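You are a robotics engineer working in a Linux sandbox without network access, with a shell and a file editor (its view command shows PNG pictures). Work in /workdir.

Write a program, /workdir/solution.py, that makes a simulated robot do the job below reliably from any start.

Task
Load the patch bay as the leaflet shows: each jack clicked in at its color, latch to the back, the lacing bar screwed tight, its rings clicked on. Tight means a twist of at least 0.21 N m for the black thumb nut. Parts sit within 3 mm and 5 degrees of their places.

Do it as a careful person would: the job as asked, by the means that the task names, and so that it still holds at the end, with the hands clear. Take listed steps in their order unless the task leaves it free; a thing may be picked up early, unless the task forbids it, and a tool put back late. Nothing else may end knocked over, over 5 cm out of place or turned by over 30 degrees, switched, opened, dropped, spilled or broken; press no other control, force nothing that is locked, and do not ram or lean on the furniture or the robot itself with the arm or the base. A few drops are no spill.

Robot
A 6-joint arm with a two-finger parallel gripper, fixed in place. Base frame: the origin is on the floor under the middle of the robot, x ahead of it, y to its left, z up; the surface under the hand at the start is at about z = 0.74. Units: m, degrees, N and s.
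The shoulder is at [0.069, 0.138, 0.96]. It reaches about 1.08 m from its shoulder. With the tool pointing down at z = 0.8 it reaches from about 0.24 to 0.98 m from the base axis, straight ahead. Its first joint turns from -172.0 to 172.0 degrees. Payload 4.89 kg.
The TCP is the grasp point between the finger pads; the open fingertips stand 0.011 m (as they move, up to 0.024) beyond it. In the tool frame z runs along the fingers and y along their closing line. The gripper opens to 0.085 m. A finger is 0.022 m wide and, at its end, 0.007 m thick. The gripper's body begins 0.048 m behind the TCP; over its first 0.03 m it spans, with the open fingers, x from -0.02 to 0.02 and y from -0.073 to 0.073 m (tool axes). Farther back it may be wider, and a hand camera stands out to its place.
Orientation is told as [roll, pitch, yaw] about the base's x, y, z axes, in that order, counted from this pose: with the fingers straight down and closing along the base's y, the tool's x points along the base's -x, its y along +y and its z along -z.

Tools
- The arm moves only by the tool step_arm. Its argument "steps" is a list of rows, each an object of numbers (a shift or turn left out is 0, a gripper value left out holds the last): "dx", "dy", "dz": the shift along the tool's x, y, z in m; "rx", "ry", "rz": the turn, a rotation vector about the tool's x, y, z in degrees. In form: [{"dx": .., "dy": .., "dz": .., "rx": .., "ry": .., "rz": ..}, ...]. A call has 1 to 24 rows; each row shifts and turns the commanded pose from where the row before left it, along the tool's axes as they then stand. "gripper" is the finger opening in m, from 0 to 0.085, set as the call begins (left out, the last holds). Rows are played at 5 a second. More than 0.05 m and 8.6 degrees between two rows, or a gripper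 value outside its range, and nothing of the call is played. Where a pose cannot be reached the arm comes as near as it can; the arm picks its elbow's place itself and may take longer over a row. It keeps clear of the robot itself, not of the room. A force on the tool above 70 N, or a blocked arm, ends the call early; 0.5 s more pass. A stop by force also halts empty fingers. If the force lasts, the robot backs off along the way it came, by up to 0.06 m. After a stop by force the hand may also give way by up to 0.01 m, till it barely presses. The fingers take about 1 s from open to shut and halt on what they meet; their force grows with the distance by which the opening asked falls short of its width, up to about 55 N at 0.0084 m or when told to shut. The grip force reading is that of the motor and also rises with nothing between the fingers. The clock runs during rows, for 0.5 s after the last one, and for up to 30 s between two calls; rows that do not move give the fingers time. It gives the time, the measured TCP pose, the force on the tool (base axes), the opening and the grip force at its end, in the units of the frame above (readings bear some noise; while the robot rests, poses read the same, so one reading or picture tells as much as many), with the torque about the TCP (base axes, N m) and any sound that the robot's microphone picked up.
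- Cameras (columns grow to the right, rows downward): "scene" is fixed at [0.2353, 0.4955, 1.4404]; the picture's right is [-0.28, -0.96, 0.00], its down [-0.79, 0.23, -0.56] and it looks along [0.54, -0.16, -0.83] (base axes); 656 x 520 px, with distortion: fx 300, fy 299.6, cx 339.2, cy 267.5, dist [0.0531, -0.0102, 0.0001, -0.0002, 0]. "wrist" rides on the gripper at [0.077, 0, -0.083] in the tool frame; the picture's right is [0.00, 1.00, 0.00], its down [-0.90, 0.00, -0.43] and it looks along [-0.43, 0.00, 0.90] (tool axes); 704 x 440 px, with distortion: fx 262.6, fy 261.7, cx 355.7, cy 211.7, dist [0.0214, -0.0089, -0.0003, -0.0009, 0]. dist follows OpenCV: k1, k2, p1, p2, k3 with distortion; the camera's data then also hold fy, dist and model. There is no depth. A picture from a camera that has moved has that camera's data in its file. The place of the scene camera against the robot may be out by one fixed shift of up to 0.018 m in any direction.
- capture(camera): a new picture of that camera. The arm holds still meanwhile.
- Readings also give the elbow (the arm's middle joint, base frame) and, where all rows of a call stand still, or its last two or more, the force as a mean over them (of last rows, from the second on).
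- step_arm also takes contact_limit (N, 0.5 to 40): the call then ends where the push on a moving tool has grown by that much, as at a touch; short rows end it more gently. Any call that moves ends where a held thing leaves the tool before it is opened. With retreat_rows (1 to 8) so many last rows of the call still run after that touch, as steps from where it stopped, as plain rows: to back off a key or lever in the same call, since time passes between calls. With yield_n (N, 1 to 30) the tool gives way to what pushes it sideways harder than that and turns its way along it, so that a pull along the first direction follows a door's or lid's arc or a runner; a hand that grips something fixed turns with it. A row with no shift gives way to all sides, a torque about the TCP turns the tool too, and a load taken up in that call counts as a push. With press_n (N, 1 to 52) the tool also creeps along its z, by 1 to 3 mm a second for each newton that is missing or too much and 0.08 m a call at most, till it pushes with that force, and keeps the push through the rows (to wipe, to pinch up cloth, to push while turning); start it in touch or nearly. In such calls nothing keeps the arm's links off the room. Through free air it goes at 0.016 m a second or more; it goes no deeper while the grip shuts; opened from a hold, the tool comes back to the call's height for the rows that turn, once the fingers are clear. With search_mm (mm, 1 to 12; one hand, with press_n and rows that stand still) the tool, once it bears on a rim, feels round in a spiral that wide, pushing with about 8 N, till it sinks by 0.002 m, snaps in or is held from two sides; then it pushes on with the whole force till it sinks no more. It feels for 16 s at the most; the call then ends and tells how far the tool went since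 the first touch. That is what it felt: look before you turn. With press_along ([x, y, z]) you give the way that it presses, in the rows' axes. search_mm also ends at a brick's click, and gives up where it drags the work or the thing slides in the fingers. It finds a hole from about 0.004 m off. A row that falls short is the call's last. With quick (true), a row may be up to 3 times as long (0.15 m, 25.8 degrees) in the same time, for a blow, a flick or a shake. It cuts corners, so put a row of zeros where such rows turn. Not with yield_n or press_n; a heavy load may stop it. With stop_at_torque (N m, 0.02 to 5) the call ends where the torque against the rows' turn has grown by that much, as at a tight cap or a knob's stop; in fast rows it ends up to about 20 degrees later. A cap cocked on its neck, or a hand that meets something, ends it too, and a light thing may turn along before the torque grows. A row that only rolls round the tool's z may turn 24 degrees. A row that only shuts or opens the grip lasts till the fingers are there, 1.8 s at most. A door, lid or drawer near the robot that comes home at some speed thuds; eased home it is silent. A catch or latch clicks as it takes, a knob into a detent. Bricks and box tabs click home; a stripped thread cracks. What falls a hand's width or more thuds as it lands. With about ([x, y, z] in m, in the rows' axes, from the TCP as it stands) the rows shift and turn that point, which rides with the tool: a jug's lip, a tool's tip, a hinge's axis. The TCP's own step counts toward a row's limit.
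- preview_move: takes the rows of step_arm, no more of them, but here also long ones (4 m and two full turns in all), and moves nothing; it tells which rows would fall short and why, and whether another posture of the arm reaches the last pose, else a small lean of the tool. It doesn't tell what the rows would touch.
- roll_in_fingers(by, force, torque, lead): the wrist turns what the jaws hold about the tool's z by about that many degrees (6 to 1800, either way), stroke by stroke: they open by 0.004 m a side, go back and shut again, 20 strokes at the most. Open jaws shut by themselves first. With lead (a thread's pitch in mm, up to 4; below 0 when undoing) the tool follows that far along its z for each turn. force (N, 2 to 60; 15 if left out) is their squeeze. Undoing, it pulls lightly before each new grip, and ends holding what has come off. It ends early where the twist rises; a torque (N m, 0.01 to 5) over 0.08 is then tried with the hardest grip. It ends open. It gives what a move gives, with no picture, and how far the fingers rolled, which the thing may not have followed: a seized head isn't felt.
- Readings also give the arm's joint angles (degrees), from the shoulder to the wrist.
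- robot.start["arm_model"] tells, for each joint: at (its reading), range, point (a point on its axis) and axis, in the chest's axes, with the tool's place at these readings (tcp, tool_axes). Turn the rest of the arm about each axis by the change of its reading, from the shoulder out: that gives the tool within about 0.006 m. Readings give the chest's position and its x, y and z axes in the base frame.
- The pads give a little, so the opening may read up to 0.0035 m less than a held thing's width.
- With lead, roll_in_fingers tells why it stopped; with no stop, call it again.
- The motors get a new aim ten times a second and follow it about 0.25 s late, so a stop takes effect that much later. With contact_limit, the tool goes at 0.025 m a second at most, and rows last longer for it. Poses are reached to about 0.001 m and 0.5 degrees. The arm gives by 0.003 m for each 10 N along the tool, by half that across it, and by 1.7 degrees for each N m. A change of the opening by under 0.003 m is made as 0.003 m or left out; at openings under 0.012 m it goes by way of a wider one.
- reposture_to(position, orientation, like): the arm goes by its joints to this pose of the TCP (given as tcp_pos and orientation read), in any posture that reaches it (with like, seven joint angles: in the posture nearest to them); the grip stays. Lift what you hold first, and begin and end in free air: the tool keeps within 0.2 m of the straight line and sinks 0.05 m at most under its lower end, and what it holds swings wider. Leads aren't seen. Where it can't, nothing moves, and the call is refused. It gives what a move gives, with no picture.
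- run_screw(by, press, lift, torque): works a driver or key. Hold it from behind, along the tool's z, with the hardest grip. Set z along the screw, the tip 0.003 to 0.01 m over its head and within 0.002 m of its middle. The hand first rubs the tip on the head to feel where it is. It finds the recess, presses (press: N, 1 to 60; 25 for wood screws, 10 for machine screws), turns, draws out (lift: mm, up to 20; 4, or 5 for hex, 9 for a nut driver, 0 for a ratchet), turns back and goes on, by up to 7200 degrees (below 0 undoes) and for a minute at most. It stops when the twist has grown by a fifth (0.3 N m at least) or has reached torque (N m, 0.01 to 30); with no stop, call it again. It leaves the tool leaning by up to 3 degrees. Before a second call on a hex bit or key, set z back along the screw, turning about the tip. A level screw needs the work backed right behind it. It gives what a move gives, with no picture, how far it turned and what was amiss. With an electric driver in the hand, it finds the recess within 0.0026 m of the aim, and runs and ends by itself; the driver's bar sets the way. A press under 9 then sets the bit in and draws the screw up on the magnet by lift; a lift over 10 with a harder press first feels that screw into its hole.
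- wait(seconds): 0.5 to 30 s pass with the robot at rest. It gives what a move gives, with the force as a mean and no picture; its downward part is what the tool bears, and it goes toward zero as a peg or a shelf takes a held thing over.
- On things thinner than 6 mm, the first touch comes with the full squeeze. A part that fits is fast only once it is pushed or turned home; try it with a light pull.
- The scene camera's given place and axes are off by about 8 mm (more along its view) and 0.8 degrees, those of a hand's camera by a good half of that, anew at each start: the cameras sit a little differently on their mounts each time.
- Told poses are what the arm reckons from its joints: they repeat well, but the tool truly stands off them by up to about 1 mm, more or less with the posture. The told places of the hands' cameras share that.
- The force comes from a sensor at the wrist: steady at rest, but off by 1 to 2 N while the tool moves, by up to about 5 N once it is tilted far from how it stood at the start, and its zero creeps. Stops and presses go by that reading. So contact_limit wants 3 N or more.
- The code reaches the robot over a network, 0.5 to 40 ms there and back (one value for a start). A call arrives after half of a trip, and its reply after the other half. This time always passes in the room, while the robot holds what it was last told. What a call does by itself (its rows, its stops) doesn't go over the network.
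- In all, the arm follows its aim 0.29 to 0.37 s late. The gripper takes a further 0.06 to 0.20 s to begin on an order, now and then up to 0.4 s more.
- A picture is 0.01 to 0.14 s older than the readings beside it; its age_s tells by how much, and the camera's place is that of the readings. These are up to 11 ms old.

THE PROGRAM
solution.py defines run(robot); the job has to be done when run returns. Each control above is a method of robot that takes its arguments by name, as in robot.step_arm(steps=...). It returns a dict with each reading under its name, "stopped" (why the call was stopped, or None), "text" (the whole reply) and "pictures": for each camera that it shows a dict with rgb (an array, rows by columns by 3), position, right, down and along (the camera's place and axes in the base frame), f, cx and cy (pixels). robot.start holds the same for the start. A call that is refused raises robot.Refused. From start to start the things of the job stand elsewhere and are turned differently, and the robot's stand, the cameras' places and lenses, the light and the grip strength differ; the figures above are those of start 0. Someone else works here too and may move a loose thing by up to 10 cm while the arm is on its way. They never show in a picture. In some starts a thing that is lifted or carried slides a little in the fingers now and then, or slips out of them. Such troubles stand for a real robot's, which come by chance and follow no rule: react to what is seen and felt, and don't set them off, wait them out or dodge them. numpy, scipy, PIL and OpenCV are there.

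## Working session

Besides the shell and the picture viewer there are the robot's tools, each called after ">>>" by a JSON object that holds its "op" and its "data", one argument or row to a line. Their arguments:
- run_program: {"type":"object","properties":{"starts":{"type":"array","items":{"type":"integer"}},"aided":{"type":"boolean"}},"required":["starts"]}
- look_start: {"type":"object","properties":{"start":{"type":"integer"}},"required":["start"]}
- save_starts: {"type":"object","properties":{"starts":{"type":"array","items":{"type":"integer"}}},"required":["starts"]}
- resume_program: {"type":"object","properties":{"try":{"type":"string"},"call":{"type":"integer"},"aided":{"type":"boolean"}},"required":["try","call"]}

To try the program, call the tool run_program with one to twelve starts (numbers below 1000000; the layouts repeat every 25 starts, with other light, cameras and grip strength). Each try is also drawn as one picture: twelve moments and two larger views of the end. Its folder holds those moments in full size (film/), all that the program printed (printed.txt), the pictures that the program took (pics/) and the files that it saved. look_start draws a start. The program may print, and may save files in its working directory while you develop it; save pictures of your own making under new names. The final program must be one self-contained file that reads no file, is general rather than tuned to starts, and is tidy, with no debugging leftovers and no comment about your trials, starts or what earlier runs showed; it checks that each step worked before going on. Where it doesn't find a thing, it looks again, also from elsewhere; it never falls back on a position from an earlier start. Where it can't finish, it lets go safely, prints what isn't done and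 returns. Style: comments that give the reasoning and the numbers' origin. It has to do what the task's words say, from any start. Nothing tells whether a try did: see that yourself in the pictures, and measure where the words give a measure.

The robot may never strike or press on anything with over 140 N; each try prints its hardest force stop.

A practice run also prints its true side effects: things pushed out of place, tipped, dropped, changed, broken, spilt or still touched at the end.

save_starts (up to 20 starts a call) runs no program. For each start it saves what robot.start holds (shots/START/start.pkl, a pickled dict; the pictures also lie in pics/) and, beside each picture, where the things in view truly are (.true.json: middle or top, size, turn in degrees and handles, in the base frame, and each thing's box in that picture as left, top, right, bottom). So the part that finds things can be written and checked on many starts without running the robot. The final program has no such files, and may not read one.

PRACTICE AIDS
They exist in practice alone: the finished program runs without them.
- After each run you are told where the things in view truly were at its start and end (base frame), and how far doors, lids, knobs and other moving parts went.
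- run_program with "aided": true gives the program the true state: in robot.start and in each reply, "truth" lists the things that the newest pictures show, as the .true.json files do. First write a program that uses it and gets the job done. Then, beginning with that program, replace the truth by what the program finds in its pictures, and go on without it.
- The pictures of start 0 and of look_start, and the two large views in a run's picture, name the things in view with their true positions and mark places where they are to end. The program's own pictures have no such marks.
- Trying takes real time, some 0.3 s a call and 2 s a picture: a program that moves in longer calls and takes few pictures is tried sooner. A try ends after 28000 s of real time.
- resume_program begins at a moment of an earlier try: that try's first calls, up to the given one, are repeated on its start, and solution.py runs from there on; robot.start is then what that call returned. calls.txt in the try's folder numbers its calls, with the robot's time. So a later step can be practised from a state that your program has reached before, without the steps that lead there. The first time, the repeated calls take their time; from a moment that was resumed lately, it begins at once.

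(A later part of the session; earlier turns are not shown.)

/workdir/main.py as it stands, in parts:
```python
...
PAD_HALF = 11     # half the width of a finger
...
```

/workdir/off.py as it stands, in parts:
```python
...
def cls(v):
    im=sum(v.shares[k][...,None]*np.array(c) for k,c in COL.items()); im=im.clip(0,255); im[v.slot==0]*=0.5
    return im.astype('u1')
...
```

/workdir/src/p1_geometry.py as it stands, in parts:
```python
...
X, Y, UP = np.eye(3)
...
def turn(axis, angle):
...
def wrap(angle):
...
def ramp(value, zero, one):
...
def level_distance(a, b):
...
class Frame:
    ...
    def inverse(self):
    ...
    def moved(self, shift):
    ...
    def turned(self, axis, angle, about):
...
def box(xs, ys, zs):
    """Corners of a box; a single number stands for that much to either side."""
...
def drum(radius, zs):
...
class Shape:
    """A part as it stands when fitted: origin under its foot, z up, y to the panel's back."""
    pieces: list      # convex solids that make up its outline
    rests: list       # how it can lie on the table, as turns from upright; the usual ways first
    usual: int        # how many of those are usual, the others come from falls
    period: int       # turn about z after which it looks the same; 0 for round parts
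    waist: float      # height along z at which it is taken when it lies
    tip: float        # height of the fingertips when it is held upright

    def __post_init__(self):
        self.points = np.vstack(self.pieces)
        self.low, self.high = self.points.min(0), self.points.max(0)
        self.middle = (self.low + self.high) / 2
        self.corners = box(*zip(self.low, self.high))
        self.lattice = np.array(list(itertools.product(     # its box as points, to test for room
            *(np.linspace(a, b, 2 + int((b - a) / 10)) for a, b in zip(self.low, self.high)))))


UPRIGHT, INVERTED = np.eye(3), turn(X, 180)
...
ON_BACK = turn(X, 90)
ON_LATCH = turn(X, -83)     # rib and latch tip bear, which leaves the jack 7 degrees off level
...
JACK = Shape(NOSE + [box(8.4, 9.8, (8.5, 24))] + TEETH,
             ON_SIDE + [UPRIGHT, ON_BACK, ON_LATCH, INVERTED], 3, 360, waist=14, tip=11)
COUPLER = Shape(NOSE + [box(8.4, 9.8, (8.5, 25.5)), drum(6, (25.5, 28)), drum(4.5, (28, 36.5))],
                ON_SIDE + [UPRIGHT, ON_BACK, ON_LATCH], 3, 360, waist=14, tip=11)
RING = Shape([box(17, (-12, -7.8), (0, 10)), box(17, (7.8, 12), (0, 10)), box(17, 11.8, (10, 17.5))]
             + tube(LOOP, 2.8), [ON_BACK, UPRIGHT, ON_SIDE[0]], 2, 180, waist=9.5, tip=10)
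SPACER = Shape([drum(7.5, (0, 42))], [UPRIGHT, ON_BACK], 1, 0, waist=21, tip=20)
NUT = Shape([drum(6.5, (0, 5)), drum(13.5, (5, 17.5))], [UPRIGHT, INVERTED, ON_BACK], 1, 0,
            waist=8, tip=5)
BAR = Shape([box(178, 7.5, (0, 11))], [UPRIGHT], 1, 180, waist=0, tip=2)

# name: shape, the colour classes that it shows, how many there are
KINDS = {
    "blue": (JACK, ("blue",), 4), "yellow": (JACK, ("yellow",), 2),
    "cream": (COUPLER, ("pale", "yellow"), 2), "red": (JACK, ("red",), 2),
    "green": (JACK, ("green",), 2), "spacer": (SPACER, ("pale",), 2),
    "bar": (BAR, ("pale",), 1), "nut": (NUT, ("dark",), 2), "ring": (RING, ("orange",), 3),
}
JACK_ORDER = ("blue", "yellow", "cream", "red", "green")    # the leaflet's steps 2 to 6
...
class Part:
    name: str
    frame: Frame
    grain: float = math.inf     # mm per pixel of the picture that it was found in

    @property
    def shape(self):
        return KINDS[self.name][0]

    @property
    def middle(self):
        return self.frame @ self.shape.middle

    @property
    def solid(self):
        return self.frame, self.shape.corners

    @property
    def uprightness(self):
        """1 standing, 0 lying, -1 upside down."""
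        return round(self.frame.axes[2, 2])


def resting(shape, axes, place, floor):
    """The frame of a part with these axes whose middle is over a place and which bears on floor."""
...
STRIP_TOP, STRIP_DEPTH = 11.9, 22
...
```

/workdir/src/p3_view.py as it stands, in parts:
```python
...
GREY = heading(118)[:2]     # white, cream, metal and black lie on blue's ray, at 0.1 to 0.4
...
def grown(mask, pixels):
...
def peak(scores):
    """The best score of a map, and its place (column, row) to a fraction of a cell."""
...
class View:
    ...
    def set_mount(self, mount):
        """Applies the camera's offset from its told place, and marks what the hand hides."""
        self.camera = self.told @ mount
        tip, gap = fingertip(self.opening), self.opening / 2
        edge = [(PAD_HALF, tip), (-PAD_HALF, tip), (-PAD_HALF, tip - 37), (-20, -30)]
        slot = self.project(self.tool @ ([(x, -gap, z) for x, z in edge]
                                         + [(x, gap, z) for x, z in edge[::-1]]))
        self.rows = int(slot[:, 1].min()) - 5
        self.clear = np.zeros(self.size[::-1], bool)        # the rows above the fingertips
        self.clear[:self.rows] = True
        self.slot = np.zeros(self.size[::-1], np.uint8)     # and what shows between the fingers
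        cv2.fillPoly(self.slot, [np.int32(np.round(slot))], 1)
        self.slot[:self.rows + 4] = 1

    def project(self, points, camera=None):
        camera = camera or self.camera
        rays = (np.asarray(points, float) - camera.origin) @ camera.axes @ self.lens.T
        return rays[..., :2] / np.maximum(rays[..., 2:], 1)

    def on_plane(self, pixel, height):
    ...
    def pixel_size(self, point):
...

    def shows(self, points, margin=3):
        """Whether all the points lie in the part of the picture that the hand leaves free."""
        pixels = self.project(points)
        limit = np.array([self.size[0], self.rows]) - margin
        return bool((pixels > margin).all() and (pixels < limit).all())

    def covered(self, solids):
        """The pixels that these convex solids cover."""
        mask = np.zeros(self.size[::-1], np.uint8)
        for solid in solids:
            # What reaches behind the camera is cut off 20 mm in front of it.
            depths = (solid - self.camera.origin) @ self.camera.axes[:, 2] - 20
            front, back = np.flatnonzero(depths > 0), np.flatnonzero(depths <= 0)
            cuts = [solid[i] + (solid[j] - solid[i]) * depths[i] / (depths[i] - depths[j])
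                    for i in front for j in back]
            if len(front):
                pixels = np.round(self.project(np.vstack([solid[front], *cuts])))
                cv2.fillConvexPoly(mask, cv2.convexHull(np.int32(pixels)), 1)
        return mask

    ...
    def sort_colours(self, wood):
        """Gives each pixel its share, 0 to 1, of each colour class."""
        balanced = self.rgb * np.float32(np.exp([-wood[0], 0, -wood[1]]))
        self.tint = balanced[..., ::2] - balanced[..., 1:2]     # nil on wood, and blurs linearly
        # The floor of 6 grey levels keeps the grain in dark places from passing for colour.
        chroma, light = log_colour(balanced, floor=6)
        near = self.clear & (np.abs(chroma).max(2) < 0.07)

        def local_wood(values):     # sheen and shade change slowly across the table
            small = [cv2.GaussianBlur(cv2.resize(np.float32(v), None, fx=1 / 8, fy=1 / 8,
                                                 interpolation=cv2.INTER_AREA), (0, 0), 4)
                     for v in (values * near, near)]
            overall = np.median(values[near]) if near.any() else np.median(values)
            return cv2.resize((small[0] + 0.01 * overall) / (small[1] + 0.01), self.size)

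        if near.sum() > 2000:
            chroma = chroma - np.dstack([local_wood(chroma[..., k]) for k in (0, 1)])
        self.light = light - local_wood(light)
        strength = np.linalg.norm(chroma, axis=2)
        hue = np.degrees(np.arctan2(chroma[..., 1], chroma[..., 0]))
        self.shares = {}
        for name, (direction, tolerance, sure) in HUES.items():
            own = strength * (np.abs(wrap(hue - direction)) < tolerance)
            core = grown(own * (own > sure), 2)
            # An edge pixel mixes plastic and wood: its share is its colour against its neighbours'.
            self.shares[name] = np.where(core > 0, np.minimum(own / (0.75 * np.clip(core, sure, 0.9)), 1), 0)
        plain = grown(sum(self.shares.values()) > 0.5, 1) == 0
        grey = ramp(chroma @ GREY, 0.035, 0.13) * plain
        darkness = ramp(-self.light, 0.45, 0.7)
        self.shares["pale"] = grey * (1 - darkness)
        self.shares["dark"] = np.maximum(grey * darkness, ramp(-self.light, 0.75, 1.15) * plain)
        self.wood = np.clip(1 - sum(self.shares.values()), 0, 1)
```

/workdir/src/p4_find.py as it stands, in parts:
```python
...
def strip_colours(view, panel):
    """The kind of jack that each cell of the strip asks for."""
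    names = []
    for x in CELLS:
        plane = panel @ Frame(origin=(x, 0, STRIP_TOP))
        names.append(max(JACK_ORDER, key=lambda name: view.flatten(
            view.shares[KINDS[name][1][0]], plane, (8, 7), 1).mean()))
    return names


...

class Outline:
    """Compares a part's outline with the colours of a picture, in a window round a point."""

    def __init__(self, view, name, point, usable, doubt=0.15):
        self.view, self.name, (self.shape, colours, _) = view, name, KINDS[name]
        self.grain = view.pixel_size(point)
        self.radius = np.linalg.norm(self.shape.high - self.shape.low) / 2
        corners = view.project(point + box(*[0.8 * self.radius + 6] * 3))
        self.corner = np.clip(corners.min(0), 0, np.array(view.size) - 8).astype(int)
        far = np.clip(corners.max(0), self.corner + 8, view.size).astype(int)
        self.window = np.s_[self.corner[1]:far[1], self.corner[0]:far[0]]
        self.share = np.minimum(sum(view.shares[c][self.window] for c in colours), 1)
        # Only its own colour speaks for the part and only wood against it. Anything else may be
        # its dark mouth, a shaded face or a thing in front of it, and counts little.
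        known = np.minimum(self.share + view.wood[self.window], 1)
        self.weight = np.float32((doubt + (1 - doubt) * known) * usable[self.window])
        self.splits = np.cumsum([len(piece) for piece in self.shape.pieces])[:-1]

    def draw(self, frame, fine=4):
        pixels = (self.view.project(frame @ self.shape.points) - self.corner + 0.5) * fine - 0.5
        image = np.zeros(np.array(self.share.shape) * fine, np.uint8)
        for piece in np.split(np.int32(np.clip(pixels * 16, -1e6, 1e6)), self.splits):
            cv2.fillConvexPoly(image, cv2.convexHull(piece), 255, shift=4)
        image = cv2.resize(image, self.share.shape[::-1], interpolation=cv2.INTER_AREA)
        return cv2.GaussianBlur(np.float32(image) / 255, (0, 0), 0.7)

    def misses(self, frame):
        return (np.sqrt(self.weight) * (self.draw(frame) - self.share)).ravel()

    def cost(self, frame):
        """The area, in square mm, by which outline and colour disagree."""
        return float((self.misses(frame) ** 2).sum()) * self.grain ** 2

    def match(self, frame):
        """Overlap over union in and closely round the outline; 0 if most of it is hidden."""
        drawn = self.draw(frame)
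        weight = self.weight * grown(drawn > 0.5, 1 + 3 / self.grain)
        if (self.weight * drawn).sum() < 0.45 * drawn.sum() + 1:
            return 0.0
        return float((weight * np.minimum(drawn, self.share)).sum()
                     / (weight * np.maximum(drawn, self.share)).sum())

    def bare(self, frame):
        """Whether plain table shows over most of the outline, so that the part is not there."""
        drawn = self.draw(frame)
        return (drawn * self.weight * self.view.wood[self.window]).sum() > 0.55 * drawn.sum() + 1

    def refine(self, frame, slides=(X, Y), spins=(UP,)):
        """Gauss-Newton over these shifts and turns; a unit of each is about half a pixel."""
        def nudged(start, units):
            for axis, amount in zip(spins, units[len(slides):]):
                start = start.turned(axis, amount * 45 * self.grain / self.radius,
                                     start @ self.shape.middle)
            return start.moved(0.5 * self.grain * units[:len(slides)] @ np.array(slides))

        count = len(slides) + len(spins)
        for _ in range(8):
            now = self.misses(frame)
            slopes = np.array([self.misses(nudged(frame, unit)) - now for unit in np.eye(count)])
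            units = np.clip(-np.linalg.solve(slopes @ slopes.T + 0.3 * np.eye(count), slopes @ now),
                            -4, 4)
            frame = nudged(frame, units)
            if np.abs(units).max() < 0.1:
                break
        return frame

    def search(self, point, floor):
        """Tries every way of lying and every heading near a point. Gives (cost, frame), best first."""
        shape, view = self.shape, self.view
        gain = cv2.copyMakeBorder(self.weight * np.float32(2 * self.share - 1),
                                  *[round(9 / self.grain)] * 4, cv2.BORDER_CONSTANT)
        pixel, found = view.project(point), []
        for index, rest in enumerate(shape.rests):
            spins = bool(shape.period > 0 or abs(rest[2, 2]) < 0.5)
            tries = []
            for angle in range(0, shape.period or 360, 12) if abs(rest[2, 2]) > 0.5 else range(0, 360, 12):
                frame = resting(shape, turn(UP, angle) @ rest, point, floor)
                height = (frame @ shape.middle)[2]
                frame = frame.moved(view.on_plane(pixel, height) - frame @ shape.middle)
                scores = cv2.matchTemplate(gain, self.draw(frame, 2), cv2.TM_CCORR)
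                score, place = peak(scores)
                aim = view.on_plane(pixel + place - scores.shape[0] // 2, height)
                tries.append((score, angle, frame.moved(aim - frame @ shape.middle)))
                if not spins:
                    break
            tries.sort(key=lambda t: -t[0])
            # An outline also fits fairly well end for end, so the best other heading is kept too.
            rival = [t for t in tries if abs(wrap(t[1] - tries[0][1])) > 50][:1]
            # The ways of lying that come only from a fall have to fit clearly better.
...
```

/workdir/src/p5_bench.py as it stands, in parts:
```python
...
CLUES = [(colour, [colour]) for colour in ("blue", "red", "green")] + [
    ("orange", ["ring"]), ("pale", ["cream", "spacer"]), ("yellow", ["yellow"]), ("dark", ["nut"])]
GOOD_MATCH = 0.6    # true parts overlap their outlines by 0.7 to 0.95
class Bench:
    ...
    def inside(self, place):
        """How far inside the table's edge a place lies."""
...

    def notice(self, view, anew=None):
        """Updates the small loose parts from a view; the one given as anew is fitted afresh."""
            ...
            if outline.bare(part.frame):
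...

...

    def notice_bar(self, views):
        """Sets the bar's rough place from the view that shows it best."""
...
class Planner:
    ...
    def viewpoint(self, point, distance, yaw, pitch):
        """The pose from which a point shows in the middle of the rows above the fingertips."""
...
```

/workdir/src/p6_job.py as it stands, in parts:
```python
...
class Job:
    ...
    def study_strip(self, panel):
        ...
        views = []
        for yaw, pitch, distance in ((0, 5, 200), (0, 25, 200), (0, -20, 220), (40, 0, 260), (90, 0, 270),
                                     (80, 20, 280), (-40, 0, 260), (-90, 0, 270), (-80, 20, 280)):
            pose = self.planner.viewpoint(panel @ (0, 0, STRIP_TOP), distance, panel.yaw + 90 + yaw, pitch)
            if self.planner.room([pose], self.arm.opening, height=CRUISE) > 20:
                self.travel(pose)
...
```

View /workdir/v/a.png

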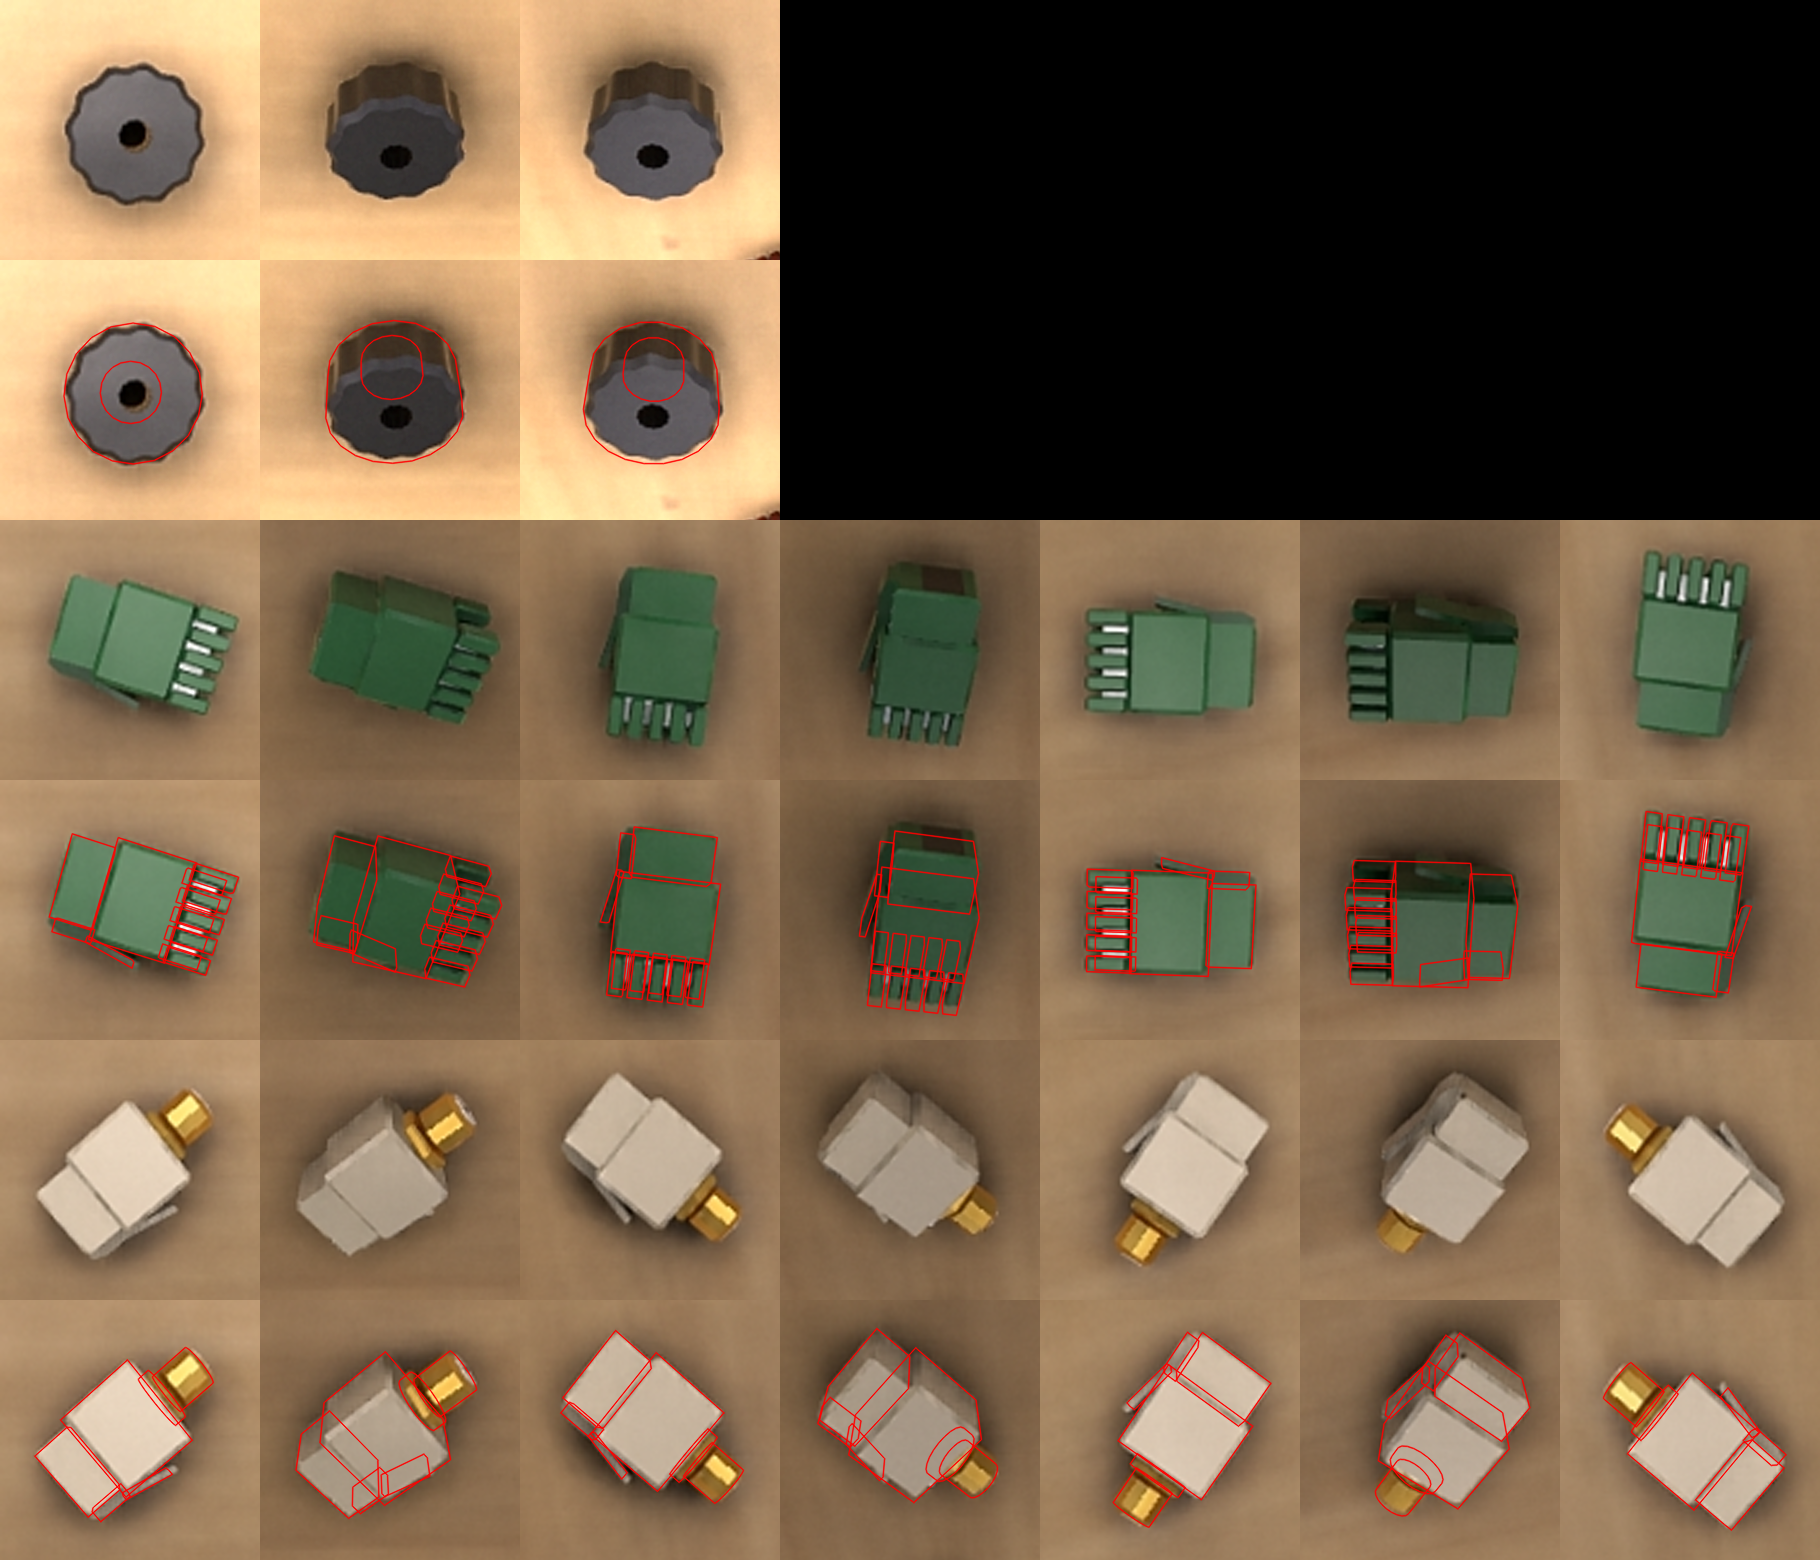

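```bash
cd /workdir; python - <<'E'
def sub(f,*pairs):
    s=open(f).read()
    for a,b in pairs:
        assert a in s,(f,a)
        s=s.replace(a,b)
    open(f,'w').write(s)
s=open('src/p3_view.py').read()
old=s[s.index("        edge = [(PAD_HALF, tip)"):s.index("    def project")]
sub('src/p3_view.py',(old,'''        edge = [(PAD_HALF + 6, tip + 8), (PAD_HALF, tip), (-PAD_HALF, tip), (-PAD_HALF, tip - 30)]
        slot = self.project(self.tool @ ([(x, 1 - gap, z) for x, z in edge]
                                         + [(x, gap - 1, z) for x, z in edge[::-1]]))
        self.rows = int(slot[[1, -2], 1].min()) - 5
        clear = np.zeros(self.size[::-1], np.uint8)
        clear[:self.rows] = 1       # the rows above the fingertips, and the slot between the fingers
        self.clear = cv2.fillPoly(clear, [np.int32(np.round(slot))], 1) > 0

'''),
(s[s.index("    def shows"):s.index("    def covered")],'''    def shows(self, points):
        """Whether all the points lie in the part of the picture that the hand leaves free."""
        pixels = np.int32(np.clip(self.project(points), -1, 1e4)).reshape(-1, 2)
        return bool((pixels > 2).all() and (pixels < np.array(self.size) - 2).all()
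                    and self.clear[pixels[:, 1], pixels[:, 0]].all())

    def coarseness(self, point):
        """How poorly the view tells a place on the table: far off and slanting is poor."""
        sight = self.camera.origin - point
        return (sight @ sight) / max(sight[2], 1) / self.lens[0, 0]

'''),
('''        grey = ramp(chroma @ GREY, 0.035, 0.13) * plain
        darkness = ramp(-self.light, 0.45, 0.7)
        self.shares["pale"] = grey * (1 - darkness)
        self.shares["dark"] = np.maximum(grey * darkness, ramp(-self.light, 0.75, 1.15) * plain)
        self.wood = np.clip(1 - sum(self.shares.values()), 0, 1)
''','''        grey, darkness = chroma @ GREY * plain, ramp(-light, 0.45, 0.7)
        self.shares["pale"] = ramp(grey / np.clip(grown(grey, 2), 0.16, 0.35), 0.2, 0.8) * (1 - darkness)
        self.shares["dark"] = np.maximum(ramp(grey, 0.035, 0.13) * darkness,
                                         ramp(-light, 0.65, 1.05) * plain)
        self.wood = np.clip(1 - sum(self.shares.values()), 0, 1)
        self.shares["brass"] = self.shares["yellow"] + self.shares["orange"]
'''),
("        self.light = light - local_wood(light)\n","        light = light - local_wood(light)\n"),
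("        self.tint = balanced[..., ::2] - balanced[..., 1:2]     # nil on wood, and blurs linearly\n",""))
sub('src/p1_geometry.py',
('''    tip: float        # height of the fingertips when it is held upright
''','''    tip: float        # height of the fingertips when it is held upright
    brass: int = 0    # so many of the pieces, the last ones, are of brass
'''),
("ON_SIDE + [UPRIGHT, ON_BACK, ON_LATCH], 3, 360, waist=14, tip=11)","ON_SIDE + [UPRIGHT, ON_BACK, ON_LATCH], 3, 360, waist=14, tip=11, brass=2)"),
('''NUT = Shape([drum(6.5, (0, 5)), drum(13.5, (5, 17.5))], [UPRIGHT, INVERTED, ON_BACK], 1, 0,
            waist=8, tip=5)''','''NUT = Shape([drum(13.3, (5, 17.5)), drum(6.5, (0, 5))], [UPRIGHT, INVERTED, ON_BACK], 1, 0,
            waist=8, tip=5, brass=1)'''),
('''# name: shape, the colour classes that it shows, how many there are
KINDS = {
    "blue": (JACK, ("blue",), 4), "yellow": (JACK, ("yellow",), 2),
    "cream": (COUPLER, ("pale", "yellow"), 2), "red": (JACK, ("red",), 2),
    "green": (JACK, ("green",), 2), "spacer": (SPACER, ("pale",), 2),
    "bar": (BAR, ("pale",), 1), "nut": (NUT, ("dark",), 2), "ring": (RING, ("orange",), 3),
}''','''# name: shape, colour class, how many there are
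KINDS = {
    "blue": (JACK, "blue", 4), "yellow": (JACK, "yellow", 2), "cream": (COUPLER, "pale", 2),
    "red": (JACK, "red", 2), "green": (JACK, "green", 2), "spacer": (SPACER, "pale", 2),
    "bar": (BAR, "pale", 1), "nut": (NUT, "dark", 2), "ring": (RING, "orange", 3),
}'''),
("    grain: float = math.inf     # mm per pixel of the picture that it was found in","    coarseness: float = math.inf    # of the view that it was found in"))
s=open('src/p4_find.py').read()
s=s.replace("view.shares[KINDS[name][1][0]]","view.shares[KINDS[name][1]]")
s=s[:s.index("class Outline")]+'''class Outline:
    """Compares a part's outline with the colours of a picture, in a window round a point."""

    def __init__(self, view, name, point, usable, doubt=0.15):
        self.view, (self.shape, colour, _) = view, KINDS[name]
        self.grain = view.pixel_size(point)
        self.radius = np.linalg.norm(self.shape.high - self.shape.low) / 2
        corners = view.project(point + box(*[0.8 * self.radius + 6] * 3))
        self.corner = np.clip(corners.min(0), 0, np.array(view.size) - 8).astype(int)
        far = np.clip(corners.max(0), self.corner + 8, view.size).astype(int)
        window = np.s_[self.corner[1]:far[1], self.corner[0]:far[0]]
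        layers = [colour, "brass"] if self.shape.brass else [colour]
        self.share = np.float32(np.dstack([view.shares[layer][window] for layer in layers]))
        self.wood = view.wood[window][..., None]
        # Only its own colours speak for the part and only wood against it. Anything else may be
        # its dark mouth, a shaded face or a thing in front of it, and counts little.
        known = np.minimum(self.share.sum(2, keepdims=True) + self.wood, 1)
        self.weight = np.float32((doubt + (1 - doubt) * known) * usable[window][..., None])
        self.splits = np.cumsum([len(piece) for piece in self.shape.pieces])[:-1]

    def draw(self, frame, fine=4):
        """The part as it would show, drawn oversize and then shrunk for smooth edges."""
        shape, (rows, columns, layers) = self.shape, self.share.shape
        pixels = (self.view.project(frame @ shape.points) - self.corner + 0.5) * fine - 0.5
        pieces = np.split(np.int32(np.clip(pixels * 16, -1e6, 1e6)), self.splits)
        paints = [(255, 0)] * (len(pieces) - shape.brass) + [(0, 255)] * shape.brass
        # Brass sits on one end of a part, and is drawn last when that end faces the camera.
        facing = (frame.inverse() @ self.view.camera.origin - shape.middle)[2] \\
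            * (shape.pieces[-1].mean(0) - shape.middle)[2] > 0
        image = np.zeros((rows * fine, columns * fine, layers), np.uint8)
        for piece, paint in list(zip(pieces, paints))[::1 if facing else -1]:
            cv2.fillConvexPoly(image, cv2.convexHull(piece), paint, shift=4)
        image = cv2.resize(image, (columns, rows), interpolation=cv2.INTER_AREA)
        return cv2.GaussianBlur(np.float32(image) / 255, (0, 0), 0.7).reshape(self.share.shape)

    def misses(self, frame):
        return (np.sqrt(self.weight) * (self.draw(frame) - self.share)).ravel()

    def cost(self, frame):
        """The area, in square mm, by which outline and colour disagree."""
        return float((self.misses(frame) ** 2).sum()) * self.grain ** 2

    def match(self, frame):
        """Overlap over union in and closely round the outline; 0 if most of it is hidden."""
        drawn = self.draw(frame)
        weight = self.weight * grown(drawn.sum(2) > 0.5, 1 + 3 / self.grain)[..., None]
        if (self.weight * drawn).sum() < 0.45 * drawn.sum() + 1:
            return 0.0
        return float((weight * np.minimum(drawn, self.share)).sum()
                     / (weight * np.maximum(drawn, self.share)).sum())

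    def bare(self, frame):
        """Whether plain table shows over most of the outline, so that the part is not there."""
        drawn = self.draw(frame)
        return (drawn * self.weight * self.wood).sum() > 0.55 * drawn.sum() + 1

    def refine(self, frame, slides=(X, Y), spins=(UP,)):
        """Gauss-Newton over these shifts and turns; a unit of each is about half a pixel."""
        def nudged(start, units):
            for axis, amount in zip(spins, units[len(slides):]):
                start = start.turned(axis, amount * 45 * self.grain / self.radius,
                                     start @ self.shape.middle)
            return start.moved(0.5 * self.grain * units[:len(slides)] @ np.array(slides))

        # Turning a round part about its own axis changes nothing.
        spins = [axis for axis in spins if self.shape.period or abs(axis @ frame.axes[:, 2]) < 0.9]
        count = len(slides) + len(spins)
        for _ in range(10):
            now = self.misses(frame)
            slopes = np.array([self.misses(nudged(frame, unit / 2)) - self.misses(nudged(frame, -unit / 2))
                               for unit in np.eye(count)])
            units = np.clip(-np.linalg.solve(slopes @ slopes.T + 0.3 * np.eye(count), slopes @ now), -4, 4)
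            frame = nudged(frame, units)
            if np.abs(units).max() < 0.15:
                break
        return frame

    def search(self, point, floor):
        """Tries every way of lying and every heading near a point, and gives the best frame."""
        shape, view, slack = self.shape, self.view, round(9 / self.grain)
        gain = cv2.copyMakeBorder(self.weight * (2 * self.share - 1), *[slack] * 4, cv2.BORDER_CONSTANT)
        pixel, found = view.project(point), []
        for index, rest in enumerate(shape.rests):
            tries = []
            for angle in range(0, (shape.period or 1) if abs(rest[2, 2]) > 0.5 else 360, 12):
                frame = resting(shape, turn(UP, angle) @ rest, point, floor)
                middle = frame @ shape.middle
                drawn = self.draw(frame.moved(view.on_plane(pixel, middle[2]) - middle), 2)
                score, place = peak(cv2.matchTemplate(gain, drawn, cv2.TM_CCORR))
                tries.append((score, angle, frame.moved(view.on_plane(pixel + place - slack, middle[2]) - middle)))
            tries.sort(key=lambda t: -t[0])
            # An outline also fits fairly well end for end, so the best other heading is kept too.
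            rival = [t for t in tries if abs(wrap(t[1] - tries[0][1])) > 50][:1]
            # The ways of lying that come only from a fall have to fit better by a pixel's rim.
            extra = 40 * self.grain * (index >= shape.usual)
            found += [(extra - score * self.grain ** 2, extra, frame) for score, _, frame in tries[:1] + rival]
        fits = [(extra, self.refine(frame)) for _, extra, frame in sorted(found, key=lambda f: f[0])[:4]]
        return min(fits, key=lambda fit: fit[0] + self.cost(fit[1]))[1]
'''
open('src/p4_find.py','w').write(s)
s=open('src/p5_bench.py').read()
old=s[s.index("    def notice(self"):s.index("    def notice_bar")]
sub('src/p5_bench.py',(old,'''    def notice(self, view):
        """Updates the small loose parts from a view."""
        usable = self.usable(view)
        for part in [p for p in self.loose if p.name != "bar" and view.shows(p.middle)]:
            outline = Outline(view, part.name, part.middle, usable)
            gain = part.coarseness / view.coarseness(part.middle)
            if outline.bare(part.frame):
                self.loose.remove(part)
            elif gain < 0.8 or gain < 1.3 and outline.match(part.frame) > GOOD_MATCH:
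                # It is known well enough; its pixels are not searched again.
                usable &= grown(view.covered([part.frame @ part.shape.points]), 2) == 0
        for colour, names in CLUES:
            left = (view.shares[colour] > 0.5) & usable
            while (patch := self.next_patch(view, left)) is not None:
                if part := self.identify(view, names, patch, usable):
                    own = grown(view.covered([part.frame @ part.shape.points]), 2) > 0
                    usable, left = usable & ~own, left & ~own
                    rivals = [p for p in self.loose if p.name != "bar" and level_distance(p.middle, part.middle) < 16]
                    if all(part.coarseness < 1.25 * p.coarseness for p in rivals):
                        self.loose = [p for p in self.loose if p not in rivals] + [part]

    def next_patch(self, view, left):
        """Takes the next patch that could be a part out of a mask, and gives its place."""
        while left.any():
            depth = cv2.distanceTransform(np.uint8(grown(left, 1)), cv2.DIST_L2, 3) * left
            centre = np.array(np.unravel_index(depth.argmax(), depth.shape))
            grain = view.pixel_size(view.on_plane(centre[::-1], self.floor + 10))
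            if depth.max() < 3:     # only slivers are left
                return None
            pixels = np.argwhere(left)
            for _ in range(3):      # drift to the middle of what lies within a part's size
                near = pixels[np.linalg.norm(pixels - centre, axis=1) < max(27 / grain, 8)]
                centre = near.mean(0)
            place = view.on_plane(centre[::-1], self.floor + 10)
            left[tuple(near.T)] = False
            sight = view.camera.origin - place
            # From more than 52 degrees off plumb, a standing and a lying part look alike.
            if len(near) * grain ** 2 > 90 and math.hypot(*sight[:2]) < 1.3 * sight[2] \\
                    and self.inside(place) > -10:
                return place
        return None

    def identify(self, view, names, place, usable):
        """The part of one of these kinds that best fits the picture near a place, if any does."""
        fits = []
        for name in names:
            outline = Outline(view, name, place, usable)
            frame = outline.search(place, self.floor)
            fits.append((outline.match(frame), Part(name, frame, view.coarseness(place))))
        match, part = max(fits, key=lambda fit: fit[0])
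        return part if match > GOOD_MATCH and view.shows(part.frame @ part.shape.points) else None

'''))
sub('src/p6_job.py',('''        for yaw, pitch, distance in ((0, 5, 200), (0, 25, 200), (0, -20, 220), (40, 0, 260), (90, 0, 270),
                                     (80, 20, 280), (-40, 0, 260), (-90, 0, 270), (-80, 20, 280)):
            pose = self.planner.viewpoint(panel @ (0, 0, STRIP_TOP), distance, panel.yaw + 90 + yaw, pitch)
''','''        for x, yaw, pitch, distance in (
                (0, 0, 5, 200), (0, 0, 25, 200), (0, 0, -20, 230), (-150, 0, 5, 200), (-80, -90, 0, 250),
                (60, -80, 20, 250), (150, 0, 5, 200), (80, 90, 0, 250), (-60, 80, 20, 250), (0, 40, 0, 260)):
            pose = self.planner.viewpoint(panel @ (x, 0, STRIP_TOP), distance, panel.yaw + 90 + yaw, pitch)
'''))
E
./build.sh; sed -i 's/p.grain/p.coarseness/' t3.py; sed -i 's/; im\[v.slot==0\]\*=0.5/; im[~v.clear]*=0.5/' off.py; python t3.py runs/021_start0 runs/021_start8 runs/021_start7 runs/021_start13
```

```text
runs/021_start0 [611.6 400.6 739.7] -90.39 [-2.2  5.5 -2.2] 0.098 21 t 5 9
{'green': 1}
bar 1.5/0/inf; spa 1.9/0/1.3; spa 0.6/0/2.0; blu 1.9/0/1.8; blu 0.8/0/2.2; yel 1.2/0/1.7; blu 1.7/0/0.9; cre 1.5/0/1.2; red 1.8/0/1.8; gre 4.1/0/1.1; blu 1.6/0/2.2; yel 1.1/0/1.3; cre 0.9/0/1.9; red 2.8/0/2.1; gre 2.5/0/1.8; nut 2.2/0/2.7
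runs/021_start8 [712.3 349.6 740.9] -90.23 [ 3.8 -5.  -5.4] 0.06 19 t 5 9
{'spacer': -1}
bar 0.7/0/inf; spa 370.1/0/0.9; spa 0.3/0/0.9; blu 0.6/0/1.2; blu 0.7/0/1.8; yel 0.2/0/1.6; blu 0.2/0/1.1; cre 1.0/0/1.9; red 0.4/0/1.5; gre 0.9/0/1.1; blu 0.2/0/2.8; yel 0.9/0/1.9; cre 1.0/0/1.3; red 1.3/0/2.5; gre 0.5/0/0.8; nut 0.8/0/3.4
runs/021_start7 [292.  644.4 739.7] -45.38 [-1.   2.3 -1.6] 0.107 21 t 5 11
{'green': 1}
bar 1.5/0/inf; spa 0.9/0/1.8; spa 0.8/0/1.8; blu 0.5/0/1.1; blu 1.2/0/2.0; yel 3.0/0/1.6; blu 0.7/0/0.8; cre 2.0/0/2.1; red 2.0/0/1.8; gre 2.9/0/0.9; yel 0.8/0/1.3; cre 2.9/0/2.5; red 1.4/0/1.8; gre 3.2/0/1.3; nut 5.1/0/3.2; nut 0.7/0/1.7
runs/021_start13 [326.2 609.2 740.3] -45.37 [ 5.5 -6.7 -0. ] 0.095 21 t 5 12
{'blue': 1}
bar 1.6/0/inf; spa 0.2/0/2.9; spa 1.0/0/1.7; blu 1.9/0/1.9; blu 1.7/0/1.7; yel 1.3/0/2.0; blu 1.0/0/1.1; cre 0.8/0/1.6; red 2.7/0/2.0; gre 1.0/0/1.0; blu 2.5/0/1.8; yel 2.1/0/2.2; cre 1.5/0/1.6; red 2.0/0/1.8; gre 1.2/0/1.9; nut 3.0/0/1.3
```

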